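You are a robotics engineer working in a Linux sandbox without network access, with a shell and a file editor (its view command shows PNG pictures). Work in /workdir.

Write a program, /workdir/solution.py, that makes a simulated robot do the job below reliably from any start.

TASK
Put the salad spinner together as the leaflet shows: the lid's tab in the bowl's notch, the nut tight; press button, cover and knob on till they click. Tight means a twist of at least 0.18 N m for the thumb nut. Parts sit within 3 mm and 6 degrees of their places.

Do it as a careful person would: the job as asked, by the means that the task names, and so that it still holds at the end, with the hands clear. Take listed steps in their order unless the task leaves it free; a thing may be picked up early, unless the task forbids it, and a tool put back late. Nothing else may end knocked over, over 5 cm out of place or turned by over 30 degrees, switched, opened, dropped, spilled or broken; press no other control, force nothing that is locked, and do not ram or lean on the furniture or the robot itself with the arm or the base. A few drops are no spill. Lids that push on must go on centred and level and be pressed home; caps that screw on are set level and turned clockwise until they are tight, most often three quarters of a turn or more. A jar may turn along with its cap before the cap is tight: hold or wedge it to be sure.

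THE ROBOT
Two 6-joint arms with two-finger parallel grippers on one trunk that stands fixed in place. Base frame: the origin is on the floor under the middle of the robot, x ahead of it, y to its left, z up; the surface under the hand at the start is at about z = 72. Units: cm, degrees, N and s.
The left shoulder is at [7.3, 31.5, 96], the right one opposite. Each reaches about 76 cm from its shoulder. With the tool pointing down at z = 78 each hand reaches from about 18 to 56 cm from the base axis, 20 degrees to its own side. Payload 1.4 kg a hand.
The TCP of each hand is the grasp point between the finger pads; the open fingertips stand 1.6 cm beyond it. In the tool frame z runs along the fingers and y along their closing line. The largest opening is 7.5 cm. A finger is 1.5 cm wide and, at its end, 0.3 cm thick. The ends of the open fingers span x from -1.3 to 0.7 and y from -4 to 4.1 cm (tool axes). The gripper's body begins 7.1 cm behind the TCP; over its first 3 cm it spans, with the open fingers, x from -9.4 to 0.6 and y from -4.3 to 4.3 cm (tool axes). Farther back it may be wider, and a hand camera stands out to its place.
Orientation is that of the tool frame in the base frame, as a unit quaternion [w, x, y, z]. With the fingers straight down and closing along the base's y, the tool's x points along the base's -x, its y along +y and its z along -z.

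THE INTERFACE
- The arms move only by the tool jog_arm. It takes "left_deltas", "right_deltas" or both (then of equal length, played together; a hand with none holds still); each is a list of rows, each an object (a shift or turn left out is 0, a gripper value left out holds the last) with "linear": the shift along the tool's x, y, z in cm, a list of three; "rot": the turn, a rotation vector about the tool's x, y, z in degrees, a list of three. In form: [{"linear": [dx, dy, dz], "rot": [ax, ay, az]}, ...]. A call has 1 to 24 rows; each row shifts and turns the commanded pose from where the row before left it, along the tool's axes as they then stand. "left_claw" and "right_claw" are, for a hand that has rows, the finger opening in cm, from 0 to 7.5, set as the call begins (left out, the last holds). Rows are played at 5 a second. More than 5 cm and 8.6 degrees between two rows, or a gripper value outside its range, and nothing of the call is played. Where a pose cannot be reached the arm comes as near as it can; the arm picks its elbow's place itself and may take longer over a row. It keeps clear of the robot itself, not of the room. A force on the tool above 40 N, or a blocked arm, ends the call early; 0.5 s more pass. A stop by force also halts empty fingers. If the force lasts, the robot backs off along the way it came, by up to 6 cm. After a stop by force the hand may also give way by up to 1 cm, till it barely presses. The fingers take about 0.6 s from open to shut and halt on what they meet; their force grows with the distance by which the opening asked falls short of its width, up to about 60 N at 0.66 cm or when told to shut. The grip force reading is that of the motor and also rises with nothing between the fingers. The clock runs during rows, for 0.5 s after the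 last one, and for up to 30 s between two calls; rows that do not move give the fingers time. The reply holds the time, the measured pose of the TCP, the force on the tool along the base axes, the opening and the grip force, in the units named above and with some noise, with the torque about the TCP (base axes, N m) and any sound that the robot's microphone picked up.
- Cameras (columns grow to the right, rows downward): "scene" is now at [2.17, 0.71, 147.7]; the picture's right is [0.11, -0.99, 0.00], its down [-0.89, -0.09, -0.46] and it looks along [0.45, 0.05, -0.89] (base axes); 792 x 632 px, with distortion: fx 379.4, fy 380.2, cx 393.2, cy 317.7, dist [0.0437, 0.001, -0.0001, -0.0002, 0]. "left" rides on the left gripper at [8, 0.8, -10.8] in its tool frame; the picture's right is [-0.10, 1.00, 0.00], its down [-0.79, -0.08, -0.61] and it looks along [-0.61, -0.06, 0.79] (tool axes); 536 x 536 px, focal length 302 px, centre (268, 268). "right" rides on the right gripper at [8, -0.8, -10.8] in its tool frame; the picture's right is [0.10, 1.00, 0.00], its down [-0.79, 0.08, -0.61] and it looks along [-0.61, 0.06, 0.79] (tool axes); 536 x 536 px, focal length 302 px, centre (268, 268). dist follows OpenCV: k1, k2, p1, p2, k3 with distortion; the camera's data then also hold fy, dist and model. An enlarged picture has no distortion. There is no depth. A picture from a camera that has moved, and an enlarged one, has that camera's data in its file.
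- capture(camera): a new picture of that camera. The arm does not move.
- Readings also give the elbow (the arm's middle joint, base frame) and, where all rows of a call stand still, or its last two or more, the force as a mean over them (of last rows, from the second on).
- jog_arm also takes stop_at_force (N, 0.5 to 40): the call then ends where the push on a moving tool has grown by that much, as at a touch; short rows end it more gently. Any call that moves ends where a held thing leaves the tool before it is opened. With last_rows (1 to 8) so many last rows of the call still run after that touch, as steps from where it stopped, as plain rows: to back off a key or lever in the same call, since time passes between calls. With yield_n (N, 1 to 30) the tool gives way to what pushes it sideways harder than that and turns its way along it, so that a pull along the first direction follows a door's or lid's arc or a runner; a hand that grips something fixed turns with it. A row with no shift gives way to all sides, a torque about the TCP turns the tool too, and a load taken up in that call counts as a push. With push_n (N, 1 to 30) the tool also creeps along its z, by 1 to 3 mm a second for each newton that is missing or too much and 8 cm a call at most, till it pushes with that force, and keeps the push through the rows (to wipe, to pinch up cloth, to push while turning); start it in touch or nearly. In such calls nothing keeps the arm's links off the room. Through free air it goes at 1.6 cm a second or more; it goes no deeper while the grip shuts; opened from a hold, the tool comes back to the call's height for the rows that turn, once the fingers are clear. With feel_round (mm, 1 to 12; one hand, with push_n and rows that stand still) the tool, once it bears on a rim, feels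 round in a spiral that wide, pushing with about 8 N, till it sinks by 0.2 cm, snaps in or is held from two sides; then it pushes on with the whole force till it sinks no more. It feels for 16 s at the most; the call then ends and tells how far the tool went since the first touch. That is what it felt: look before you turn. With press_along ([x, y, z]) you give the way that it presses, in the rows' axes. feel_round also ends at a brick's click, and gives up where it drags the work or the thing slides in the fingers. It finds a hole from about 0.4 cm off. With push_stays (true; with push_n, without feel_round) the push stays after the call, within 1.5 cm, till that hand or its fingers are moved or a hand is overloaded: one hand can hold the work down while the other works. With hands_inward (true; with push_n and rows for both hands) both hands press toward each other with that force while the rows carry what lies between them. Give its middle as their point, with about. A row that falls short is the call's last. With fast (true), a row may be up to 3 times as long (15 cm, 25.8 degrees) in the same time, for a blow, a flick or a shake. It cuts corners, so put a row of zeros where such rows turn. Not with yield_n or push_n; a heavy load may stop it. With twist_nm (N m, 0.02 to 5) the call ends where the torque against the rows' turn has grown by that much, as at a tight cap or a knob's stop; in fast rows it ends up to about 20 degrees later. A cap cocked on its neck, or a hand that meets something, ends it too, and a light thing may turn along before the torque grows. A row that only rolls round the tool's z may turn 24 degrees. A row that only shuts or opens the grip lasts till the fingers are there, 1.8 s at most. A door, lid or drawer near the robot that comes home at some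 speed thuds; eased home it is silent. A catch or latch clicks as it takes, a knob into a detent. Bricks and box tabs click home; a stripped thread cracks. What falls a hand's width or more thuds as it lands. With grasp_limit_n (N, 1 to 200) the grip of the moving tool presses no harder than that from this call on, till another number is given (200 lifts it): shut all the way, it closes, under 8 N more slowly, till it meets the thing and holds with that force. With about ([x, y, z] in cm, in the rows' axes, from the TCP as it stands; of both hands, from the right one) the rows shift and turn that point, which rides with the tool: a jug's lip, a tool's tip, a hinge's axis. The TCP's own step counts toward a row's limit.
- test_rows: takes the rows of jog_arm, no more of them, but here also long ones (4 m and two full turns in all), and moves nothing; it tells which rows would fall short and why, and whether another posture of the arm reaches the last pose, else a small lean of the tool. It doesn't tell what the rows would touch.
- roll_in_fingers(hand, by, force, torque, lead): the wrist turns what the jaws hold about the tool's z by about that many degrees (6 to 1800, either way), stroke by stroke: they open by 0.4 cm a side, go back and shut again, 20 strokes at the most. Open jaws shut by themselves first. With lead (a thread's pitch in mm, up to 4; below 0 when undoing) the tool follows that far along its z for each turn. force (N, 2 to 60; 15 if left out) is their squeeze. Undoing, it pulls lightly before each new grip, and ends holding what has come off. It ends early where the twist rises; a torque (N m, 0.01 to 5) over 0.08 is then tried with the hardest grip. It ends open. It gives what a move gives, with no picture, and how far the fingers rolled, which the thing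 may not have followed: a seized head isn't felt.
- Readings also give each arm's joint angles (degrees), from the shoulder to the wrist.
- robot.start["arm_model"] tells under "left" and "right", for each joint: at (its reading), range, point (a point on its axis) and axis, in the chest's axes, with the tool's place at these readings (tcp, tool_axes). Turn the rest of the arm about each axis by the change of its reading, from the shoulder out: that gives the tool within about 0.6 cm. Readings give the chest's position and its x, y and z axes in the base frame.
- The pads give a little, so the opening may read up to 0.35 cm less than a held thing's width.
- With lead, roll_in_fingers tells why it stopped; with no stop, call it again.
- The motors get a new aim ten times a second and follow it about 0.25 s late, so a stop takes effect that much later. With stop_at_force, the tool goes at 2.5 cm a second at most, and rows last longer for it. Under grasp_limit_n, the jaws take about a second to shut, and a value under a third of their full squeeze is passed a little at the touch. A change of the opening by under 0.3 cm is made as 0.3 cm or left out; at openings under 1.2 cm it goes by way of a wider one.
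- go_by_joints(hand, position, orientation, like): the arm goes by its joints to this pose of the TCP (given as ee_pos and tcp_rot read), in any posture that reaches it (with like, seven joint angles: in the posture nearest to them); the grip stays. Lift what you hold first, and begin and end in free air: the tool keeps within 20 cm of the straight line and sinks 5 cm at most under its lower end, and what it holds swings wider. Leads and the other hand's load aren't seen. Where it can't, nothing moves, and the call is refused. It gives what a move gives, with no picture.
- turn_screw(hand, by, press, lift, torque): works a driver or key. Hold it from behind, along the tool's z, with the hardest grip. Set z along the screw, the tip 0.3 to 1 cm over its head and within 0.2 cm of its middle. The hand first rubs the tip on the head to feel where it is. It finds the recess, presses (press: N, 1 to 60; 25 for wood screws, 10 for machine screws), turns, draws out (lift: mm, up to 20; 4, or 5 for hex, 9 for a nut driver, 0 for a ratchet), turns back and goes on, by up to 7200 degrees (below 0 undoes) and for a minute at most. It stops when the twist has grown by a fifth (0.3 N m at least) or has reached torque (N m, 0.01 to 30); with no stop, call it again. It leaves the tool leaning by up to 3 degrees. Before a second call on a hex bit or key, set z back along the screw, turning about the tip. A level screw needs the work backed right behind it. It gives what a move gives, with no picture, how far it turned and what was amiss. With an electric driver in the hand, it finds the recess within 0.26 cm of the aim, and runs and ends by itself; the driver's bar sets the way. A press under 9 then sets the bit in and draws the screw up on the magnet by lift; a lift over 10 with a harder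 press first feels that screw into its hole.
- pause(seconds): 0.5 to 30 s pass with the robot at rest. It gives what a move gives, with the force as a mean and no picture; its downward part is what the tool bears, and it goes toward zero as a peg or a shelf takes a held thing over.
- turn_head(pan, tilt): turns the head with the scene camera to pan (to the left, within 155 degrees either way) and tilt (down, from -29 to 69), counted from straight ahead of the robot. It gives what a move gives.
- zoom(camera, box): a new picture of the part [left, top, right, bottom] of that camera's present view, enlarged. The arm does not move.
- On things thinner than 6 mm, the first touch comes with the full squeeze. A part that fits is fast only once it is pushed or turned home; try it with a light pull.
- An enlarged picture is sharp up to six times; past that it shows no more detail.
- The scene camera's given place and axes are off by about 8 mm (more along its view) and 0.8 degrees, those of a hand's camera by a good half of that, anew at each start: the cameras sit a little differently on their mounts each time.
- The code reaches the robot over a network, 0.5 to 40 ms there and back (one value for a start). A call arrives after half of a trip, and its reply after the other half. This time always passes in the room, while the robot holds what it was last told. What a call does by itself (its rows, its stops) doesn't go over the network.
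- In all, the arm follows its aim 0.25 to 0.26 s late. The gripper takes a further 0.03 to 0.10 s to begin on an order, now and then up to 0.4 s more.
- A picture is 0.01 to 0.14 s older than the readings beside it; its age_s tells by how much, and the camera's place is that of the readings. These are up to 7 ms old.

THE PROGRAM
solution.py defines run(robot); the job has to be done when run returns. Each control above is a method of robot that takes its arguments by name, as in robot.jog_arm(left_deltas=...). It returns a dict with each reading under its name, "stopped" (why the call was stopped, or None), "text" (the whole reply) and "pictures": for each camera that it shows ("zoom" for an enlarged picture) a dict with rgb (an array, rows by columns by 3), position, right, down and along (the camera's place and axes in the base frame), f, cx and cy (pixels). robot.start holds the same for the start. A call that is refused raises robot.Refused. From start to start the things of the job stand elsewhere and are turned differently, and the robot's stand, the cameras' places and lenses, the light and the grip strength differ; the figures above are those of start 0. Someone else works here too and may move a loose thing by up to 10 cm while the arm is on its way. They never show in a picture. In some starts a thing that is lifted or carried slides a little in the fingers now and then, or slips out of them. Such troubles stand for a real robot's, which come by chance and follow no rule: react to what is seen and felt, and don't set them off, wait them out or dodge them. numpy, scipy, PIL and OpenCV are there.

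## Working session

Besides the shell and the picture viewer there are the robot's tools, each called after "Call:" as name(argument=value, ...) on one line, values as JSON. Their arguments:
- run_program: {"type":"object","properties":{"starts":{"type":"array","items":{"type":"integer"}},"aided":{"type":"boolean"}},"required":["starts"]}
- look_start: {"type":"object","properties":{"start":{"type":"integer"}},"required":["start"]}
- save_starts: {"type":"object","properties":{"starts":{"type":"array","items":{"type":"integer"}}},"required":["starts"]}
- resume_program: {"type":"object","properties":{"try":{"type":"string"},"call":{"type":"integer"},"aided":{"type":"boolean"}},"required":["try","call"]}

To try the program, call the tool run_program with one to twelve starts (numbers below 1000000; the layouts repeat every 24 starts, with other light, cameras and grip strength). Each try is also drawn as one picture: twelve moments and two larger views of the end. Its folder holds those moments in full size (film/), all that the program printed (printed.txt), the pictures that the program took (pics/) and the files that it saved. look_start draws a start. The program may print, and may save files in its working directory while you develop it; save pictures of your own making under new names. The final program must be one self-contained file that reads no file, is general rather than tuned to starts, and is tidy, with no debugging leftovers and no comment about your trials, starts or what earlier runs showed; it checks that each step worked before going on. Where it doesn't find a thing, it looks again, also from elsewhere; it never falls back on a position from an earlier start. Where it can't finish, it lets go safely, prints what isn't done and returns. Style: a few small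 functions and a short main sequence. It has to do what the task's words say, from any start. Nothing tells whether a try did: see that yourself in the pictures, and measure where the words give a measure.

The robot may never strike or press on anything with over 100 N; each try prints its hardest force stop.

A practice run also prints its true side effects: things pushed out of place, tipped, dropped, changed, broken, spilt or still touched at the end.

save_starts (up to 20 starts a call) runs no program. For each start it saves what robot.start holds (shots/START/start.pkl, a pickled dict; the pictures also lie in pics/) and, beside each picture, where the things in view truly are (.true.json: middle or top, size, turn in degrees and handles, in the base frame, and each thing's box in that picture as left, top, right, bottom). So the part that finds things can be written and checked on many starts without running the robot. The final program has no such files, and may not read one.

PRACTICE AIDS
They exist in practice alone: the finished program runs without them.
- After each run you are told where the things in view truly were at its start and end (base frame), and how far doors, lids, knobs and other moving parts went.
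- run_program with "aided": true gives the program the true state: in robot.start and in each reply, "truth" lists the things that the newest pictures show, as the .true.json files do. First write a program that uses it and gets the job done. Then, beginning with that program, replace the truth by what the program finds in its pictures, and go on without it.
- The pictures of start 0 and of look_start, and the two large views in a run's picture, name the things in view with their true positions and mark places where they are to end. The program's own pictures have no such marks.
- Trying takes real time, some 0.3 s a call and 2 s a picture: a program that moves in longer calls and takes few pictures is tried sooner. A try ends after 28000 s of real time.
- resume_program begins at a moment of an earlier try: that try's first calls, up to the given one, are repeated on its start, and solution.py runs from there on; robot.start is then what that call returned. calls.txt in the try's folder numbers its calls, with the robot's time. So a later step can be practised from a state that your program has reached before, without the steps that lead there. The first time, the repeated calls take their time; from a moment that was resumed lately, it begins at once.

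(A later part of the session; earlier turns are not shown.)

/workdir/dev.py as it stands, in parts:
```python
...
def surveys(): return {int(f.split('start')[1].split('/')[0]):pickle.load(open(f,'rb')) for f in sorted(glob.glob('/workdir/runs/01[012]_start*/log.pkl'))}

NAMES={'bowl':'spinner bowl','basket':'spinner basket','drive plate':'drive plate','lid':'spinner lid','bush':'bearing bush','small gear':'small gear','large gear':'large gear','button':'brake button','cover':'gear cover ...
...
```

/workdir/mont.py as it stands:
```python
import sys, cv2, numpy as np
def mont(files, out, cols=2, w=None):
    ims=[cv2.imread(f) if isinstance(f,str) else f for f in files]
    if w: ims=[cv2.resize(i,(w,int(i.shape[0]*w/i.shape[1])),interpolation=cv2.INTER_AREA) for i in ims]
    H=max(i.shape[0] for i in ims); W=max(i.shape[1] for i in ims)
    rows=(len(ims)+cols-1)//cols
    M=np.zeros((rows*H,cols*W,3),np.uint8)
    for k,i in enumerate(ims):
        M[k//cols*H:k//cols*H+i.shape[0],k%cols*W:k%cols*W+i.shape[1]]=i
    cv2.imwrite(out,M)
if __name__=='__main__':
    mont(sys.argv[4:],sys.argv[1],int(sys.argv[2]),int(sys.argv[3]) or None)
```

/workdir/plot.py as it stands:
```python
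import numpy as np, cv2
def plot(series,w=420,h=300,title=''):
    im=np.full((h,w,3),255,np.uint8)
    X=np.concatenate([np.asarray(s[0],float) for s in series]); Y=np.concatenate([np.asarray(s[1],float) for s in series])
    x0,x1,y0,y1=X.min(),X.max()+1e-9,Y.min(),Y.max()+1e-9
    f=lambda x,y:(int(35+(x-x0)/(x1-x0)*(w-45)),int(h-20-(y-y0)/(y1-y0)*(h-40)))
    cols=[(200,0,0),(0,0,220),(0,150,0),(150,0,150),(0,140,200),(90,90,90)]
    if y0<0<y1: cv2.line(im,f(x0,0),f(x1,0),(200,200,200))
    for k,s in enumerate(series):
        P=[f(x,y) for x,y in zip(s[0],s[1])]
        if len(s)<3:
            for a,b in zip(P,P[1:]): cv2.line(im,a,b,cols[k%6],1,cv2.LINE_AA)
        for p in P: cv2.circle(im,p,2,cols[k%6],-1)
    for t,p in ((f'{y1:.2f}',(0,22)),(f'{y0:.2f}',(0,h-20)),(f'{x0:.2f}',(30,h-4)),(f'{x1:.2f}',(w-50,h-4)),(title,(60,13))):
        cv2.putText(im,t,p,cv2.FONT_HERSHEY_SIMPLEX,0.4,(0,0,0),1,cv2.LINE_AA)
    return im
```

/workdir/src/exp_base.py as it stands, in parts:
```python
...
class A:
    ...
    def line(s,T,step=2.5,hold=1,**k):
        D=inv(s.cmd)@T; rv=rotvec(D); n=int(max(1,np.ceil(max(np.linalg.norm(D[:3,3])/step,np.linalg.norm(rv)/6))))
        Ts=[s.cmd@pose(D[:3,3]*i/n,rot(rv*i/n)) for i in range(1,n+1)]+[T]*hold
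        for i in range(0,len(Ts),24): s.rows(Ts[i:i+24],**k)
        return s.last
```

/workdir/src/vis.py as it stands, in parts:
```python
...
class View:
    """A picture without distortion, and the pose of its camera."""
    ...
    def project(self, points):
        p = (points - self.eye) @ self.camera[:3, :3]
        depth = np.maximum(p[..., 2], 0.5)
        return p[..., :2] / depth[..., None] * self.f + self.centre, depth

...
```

```bash
cd /workdir && cat dev.py an8.py && cat an5.py && cat src/exp5.py && ls runs | head -50 && ls start0/pics && nproc && free -g
```

```text
import pickle,sys,glob,json,time,os
_src=lambda *n:exec(compile(''.join(open(f'/workdir/src/{k}.py').read() for k in n),'src','exec'),globals())
_src('kin','vis')
from mont import mont
from plot import plot
np.set_printoptions(precision=2,suppress=True,linewidth=200)
def draw(view,items,blockers=(),k=1.0,txt=None,flip=False,gain=1.0):
    im=cv2.resize(np.clip(view.rgb[:,:,::-1]*float(gain),0,255).astype(np.uint8),None,fx=k,fy=k,interpolation=cv2.INTER_CUBIC if k>1 else cv2.INTER_AREA)
    for n,(sh,T) in enumerate(items):
        P,_=outline(view,sh,T,[x for m,x in enumerate(items) if m!=n]+list(blockers),900)
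        for u in (view.project(apply(T,P))[0]+0.5)*k-0.5: cv2.circle(im,(int(u[0]*16),int(u[1]*16)),10,[(255,0,0),(255,0,255),(255,255,0),(0,0,255)][n%4],-1,cv2.LINE_AA,4)
    if flip: im=im[::-1,::-1].copy()
    if txt: cv2.putText(im,txt,(3,14),0,0.45,(0,0,0),3); cv2.putText(im,txt,(3,14),0,0.45,(255,255,255),1)
    return im
def surveys(): return {int(f.split('start')[1].split('/')[0]):pickle.load(open(f,'rb')) for f in sorted(glob.glob('/workdir/runs/01[012]_start*/log.pkl'))}

NAMES={'bowl':'spinner bowl','basket':'spinner basket','drive plate':'drive plate','lid':'spinner lid','bush':'bearing bush','small gear':'small gear','large gear':'large gear','button':'brake button','cover':'gear cover','crank':'crank arm','nut':'thumb nut','knob':'crank knob'}
ORI={'crank':(-2.6,0,-1.3),'lid':(0,0.2,-2.25),'drive plate':(0,0,-1.55)}
def true_poses(n,t):
    o=pose(ORI.get(n,(0,0,-t['size'][2]/2))); y=t.get('yaw',-90)
    if not t.get('tilt'): return [pose(t['centre'])@turn(z=y)@o]
    out=[]
    for a in range(0,360,15):
        R=turn(z=a)@turn(y=t['tilt']); b=np.arange(0,360,2.0)
        e=[abs(wrap(np.degrees(np.arctan2(*(R@turn(z=k))[1::-1,0]))-y)) for k in b]
        out.append(pose(t['centre'])@R@turn(z=b[np.argmin(e)])@o)
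    return out
from dev import *
import dev; dev._src('models','parts','survey','arm','plan'); from dev import *
S=surveys(); K={**pickle.load(open('v/keep0.pkl','rb')),**pickle.load(open('v/keep12.pkl','rb'))}
class A(Arm):
    def __init__(s,side): s.side=side; s.offsets=np.zeros(9)
arms=[A('left'),A('right')]; P=make_parts(); STAND=(Shape(prism(oblong(46,96),80,90,at=(-7.5,0))),np.eye(4),None)
def desc(m,start):
    if not m: return '--'
    G=start@m.grip; return '%s%d/%d:%.0f'%(m.arm.side[0],np.degrees(np.arccos(-G[2,2]))*np.sign(-G[2,0]),np.degrees(np.arccos(-m.grip[2,2])),m.cost)
t0=time.time()
for k in sorted(S):
    for n,p in P.items():
        t=S[k]['truth'][NAMES[n]]; T=K[k,n][0].copy(); mid=apply(T,p.shape.middle if n!='crank' else (2.6,0,1.3))
        if n=='bowl': p.pose=pose([55,round((T[1,3]-3)/5)*5+3,72])@turn(z=-90)
        elif not t['tilt']: p.pose=true_poses(n,t)[0]
        else: p.pose=pose(t['centre']-mid)@T
    line=''
    for n,p in list(P.items())[1:]:
        obs=[(q.shape,q.pose,0.5 if q.name in('bowl','basket') else None) for q in P.values() if q is not p]+[STAND]
        seat=P['bowl'].pose@pose(p.seat); goals=[seat@turn(z=a) for a in range(0,360,30 if n=='drive plate' else p.period or 15)]
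        m=best_move(arms,p,p.pose,goals,obs); line+='%-11s'%desc(m,p.pose); p.pose=seat
    print('%2d y%3d'%(k,P['bowl'].pose[1,3]),line)
print(time.time()-t0)
from dev import *
import dev; dev._src('models','parts','survey'); from dev import *
S=surveys(); ims=[]; res={}; keep={}; tm={}
for k in map(int,sys.argv[1:]) if sys.argv[1:] else sorted(S):
    L=S[k]; parts=make_parts(); wide=View(L['table']); known=[]; line=''; C0=wide.camera; corr=np.eye(4)
    for n in ('basket','drive plate','lid','bowl','cover','crank','large gear','small gear','button','knob','bush','nut'):
        p=parts[n]; t0=time.time(); B=blobs(wide,p,known)
        if NAMES[n] not in L['zooms']: line+=f' {n}:nozoom'; continue
        z=L['zooms'][NAMES[n]]; v=View(z,corr@camera_pose(z)); t=L['truth'][NAMES[n]]; c=apply(corr,t['centre'])
        d=[np.linalg.norm((b-c)[:2]) for b in B]
        if not len(B) or min(d)>7: line+=f' {n}:NOBLOB'; continue
        i=int(np.argmin(d)); s,T=locate(v,p,B[i],*((72,(0.15,0.3)) if n=='bowl' else (72.8+{'lid':0.2,'drive plate':0.6}.get(n,0),(2,10)) if p.big else (72.4,(0.3,15)))); p.pose=T; known.append(p); tm.setdefault(n,[]).append(time.time()-t0)
        keep[k,n]=(T,v.camera,s)
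        tilt=np.degrees(np.arccos(T[2,2])); et=tilt-t.get('tilt',0); ey=wrap(np.degrees(np.arctan2(T[1,0],T[0,0]))-t.get('yaw',-90),p.period) if p.period else 0
        if n=='bowl': ey=np.degrees(np.arctan2(T[1,0],T[0,0]))+90
        res.setdefault(n,[]).append([s,i,len(B),abs(et),abs(ey),apply(T,p.shape.points)[:,2].min()])
        if s<0.68 or abs(et)>6 or abs(ey)>6 or i>1: line+=f' | {n} s{s:.2f} i{i} et{et:.0f}/{t.get("tilt",0)} ey{ey:.0f}'
        if s<0.68 or abs(et)>6 or abs(ey)>6:
            u=v.project(apply(T,p.shape.middle))[0].astype(int); h=int(p.shape.radius*v.f/85*1.3); im=np.pad(draw(v,[(p.shape,T)]),((400,400),(400,400),(0,0)))[u[1]-h+400:u[1]+h+400,u[0]-h+400:u[0]+h+400]
            im=cv2.resize(im,(260,260),interpolation=cv2.INTER_CUBIC); cv2.putText(im,f"{k} {n} {s:.2f}",(3,14),0,0.45,(0,0,0),1); ims.append(im)
        if n=='lid':
            up=unit(np.median([q.pose[:3,2] for q in known],axis=0)); R=rot(np.degrees(np.cross(up,UP))); corr=pose(wide.eye,R)@pose(-wide.eye)
            corr=pose([0,0,BOARD-np.median([(corr@q.pose)[2,3]-f for q,f in zip(known,(0,1.02,1.12))])])@corr
            for q in known: q.pose=corr@q.pose
            wide=View(L['table'],corr@C0)
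            0 and ' feet '+str(np.array([q.pose[2,3] for q in known]))+' tilt '+str(np.array([np.degrees(np.arccos(min(1,q.pose[2,2]))) for q in known]))
    print(k,line)
for n,r in res.items(): print(n,np.min(r,0)[0].round(2),end='; ')
if ims: mont(ims[:24],'v/a.png',6)
pickle.dump(keep,open(f'v/keep{sys.argv[1]}.pkl','wb'))
import pickle
LOG=[]
def run(robot):
    arms={s:Arm(robot,s) for s in SIDE}
    for s,a in arms.items(): a.go(forward(s,[50*SIDE[s],0,0,-10,0,0]),pace=4)
    robot.turn_head(pan=0,tilt=57)
    r=robot.capture(camera='scene'); pic=r['pictures']['scene']; C=camera_pose(pic); truth={t['name']:t for t in r['truth']}
    out=dict(wide=pic,truth=truth,zooms={},start={k:{a:b for a,b in v.items() if a!='rgb'} for k,v in robot.start['pictures'].items()})
    box=lambda P,m:box_around(apply(inv(C),P),m,pic['f'],(pic['cx'],pic['cy']),(792,632))
    out['table']=robot.zoom(camera='scene',box=box([[28,62,72],[28,-62,72],[78,0,72]],0))['pictures']['zoom']
    b=truth['spinner basket']['centre'] if 'spinner basket' in truth else [55,-15,76]
    truth.setdefault('spinner bowl',{'centre':[55,b[1]+21,76.9],'size':[18.8,18.8,9.8],'guess':1})
    for n,t in truth.items():
        if 'board' in n or 'leaflet' in n: continue
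        out['zooms'][n]=robot.zoom(camera='scene',box=box([t['centre']],max(t['size'])/2+4))['pictures']['zoom']
    pickle.dump(out,open('log.pkl','wb'))
001_start0
004_start1
005_start1
005_start2
006_start1
006_start19
007_start10
008_start10
009_start5
010_start0
010_start1
011_start10
011_start11
011_start12
011_start2
011_start3
011_start4
011_start5
011_start6
011_start7
011_start8
011_start9
012_start13
012_start14
012_start15
012_start16
012_start17
012_start18
012_start19
012_start20
012_start21
012_start22
012_start23
000_left.json
000_left.png
000_right.json
000_right.png
000_scene.json
000_scene.png
2
               total        used        free      shared  buff/cache   available
Mem:               3           0           3           0           0           3
Swap:              0           0           0
```

View /workdir/start0/pics/000_scene.png

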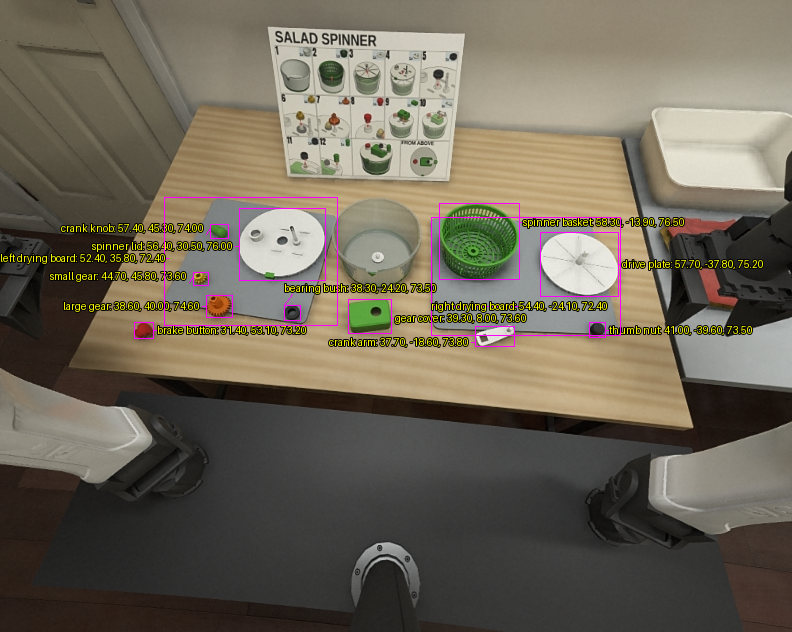

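```bash
cd /workdir && df -h . | tail -1; du -sh runs; ls runs/012_start13 runs/012_start13/pics | head -40; head -20 runs/012_start13/calls.txt | cut -c1-200; python - <<'E'
from dev import *
S=surveys()
for k in sorted(S):
    print(k,[(n,t['centre'],t['size']) for n,t in S[k]['truth'].items() if n not in NAMES.values() and 'board' not in n])
s=pickle.load(open('shots/1/start.pkl','rb')); print(s.keys()); print(s['text'][:1500])
E
```

```text
/dev/vda        252G  2.8G   79G   4% /
1.2G	runs
runs/012_start13:
calls.txt
film
film.png
log.pkl
pics
printed.txt
solution.py

runs/012_start13/pics:
000_left.json
000_left.png
000_right.json
000_right.png
000_scene.json
000_scene.png
005_scene.json
005_scene.png
006_zoom.json
006_zoom.png
007_zoom.json
007_zoom.png
008_zoom.json
008_zoom.png
009_zoom.json
009_zoom.png
010_zoom.json
010_zoom.png
011_zoom.json
011_zoom.png
012_zoom.json
012_zoom.png
013_zoom.json
013_zoom.png
014_zoom.json
014_zoom.png
015_zoom.json
015_zoom.png
016_zoom.json
016_zoom.png
1 2.8 s jog_arm
2 5.5 s jog_arm
3 6.6 s turn_head
4 6.6 s capture
5 6.6 s zoom
6 6.7 s zoom
7 6.7 s zoom
8 6.7 s zoom
9 6.8 s zoom
10 6.8 s zoom
11 6.8 s zoom
12 6.9 s zoom
13 6.9 s zoom
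14 6.9 s zoom
15 7.0 s zoom
16 7.0 s zoom
17 7.0 s zoom
0 []
1 []
2 []
3 []
4 []
5 []
6 []
7 []
8 []
9 []
10 []
11 []
12 []
13 []
14 []
15 []
16 []
17 []
18 []
19 []
20 []
21 []
22 []
23 []
dict_keys(['stopped', 'text', 't', 'left_ee_pos', 'left_tcp_rot', 'left_ft_force', 'left_moment', 'left_grip_width', 'left_grip_force', 'left_joint angles', 'left_elbow', 'right_ee_pos', 'right_tcp_rot', 'right_ft_force', 'right_moment', 'right_grip_width', 'right_grip_force', 'right_joint angles', 'right_elbow', 'chest position', 'chest axes', 'head pan, tilt', 'pictures', 'arm_model'])
t: 0.0
left_ee_pos: [32.53, 22.49, 96.43]
left_tcp_rot: [0.002, 0.003, 1.0, 0.0]
left_ft_force: [1.1, 0.5, -0.7]
left_moment: [0.02, 0.01, 0.03]
left_grip_width: 7.5
left_grip_force: 0.0
left_joint angles: [13.7, 10.1, 0.0, 97.2, 72.6, 90.0, 13.3]
left_elbow: [12.4, 28.39, 122.01]
right_ee_pos: [28.16, -42.92, 99.79]
right_tcp_rot: [-0.012, 0.006, 1.0, -0.002]
right_ft_force: [-0.8, -0.6, -1.1]
right_moment: [-0.02, -0.01, 0.0]
right_grip_width: 7.5
right_grip_force: 0.1
right_joint angles: [-25.6, 6.2, 0.0, 94.3, 80.7, 90.9, -24.9]
right_elbow: [10.4, -32.1, 122.19]
chest position: [0.02, 0.02, 95.99]
chest axes: [[1.0, 0.0004, 0.0], [-0.0004, 1.0, 0.0], [0.0, 0.0, 1.0]]
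head pan, tilt: [5.4, 58.9]
```

```bash
cd /workdir && python - <<'E'
from dev import *
S=surveys(); ims=[]
for k in sorted(S):
    v=View(S[k]['table']); im=v.rgb[:,:,::-1].copy()
    b=S[k]['truth'].get('spinner bowl')
    for x in (70,75,80,85):
        u=v.project(np.array([[x,-50,72],[x,50,72.]]))[0].astype(int); cv2.line(im,tuple(map(int,u[0])),tuple(map(int,u[1])),(0,0,255),1)
    im=cv2.resize(im[40:480],(440,245),interpolation=cv2.INTER_AREA); cv2.putText(im,str(k),(3,14),0,0.5,(0,0,255),2); ims.append(im)
mont(ims,'v/a.png',4)
E
```

```text
(no output)
```

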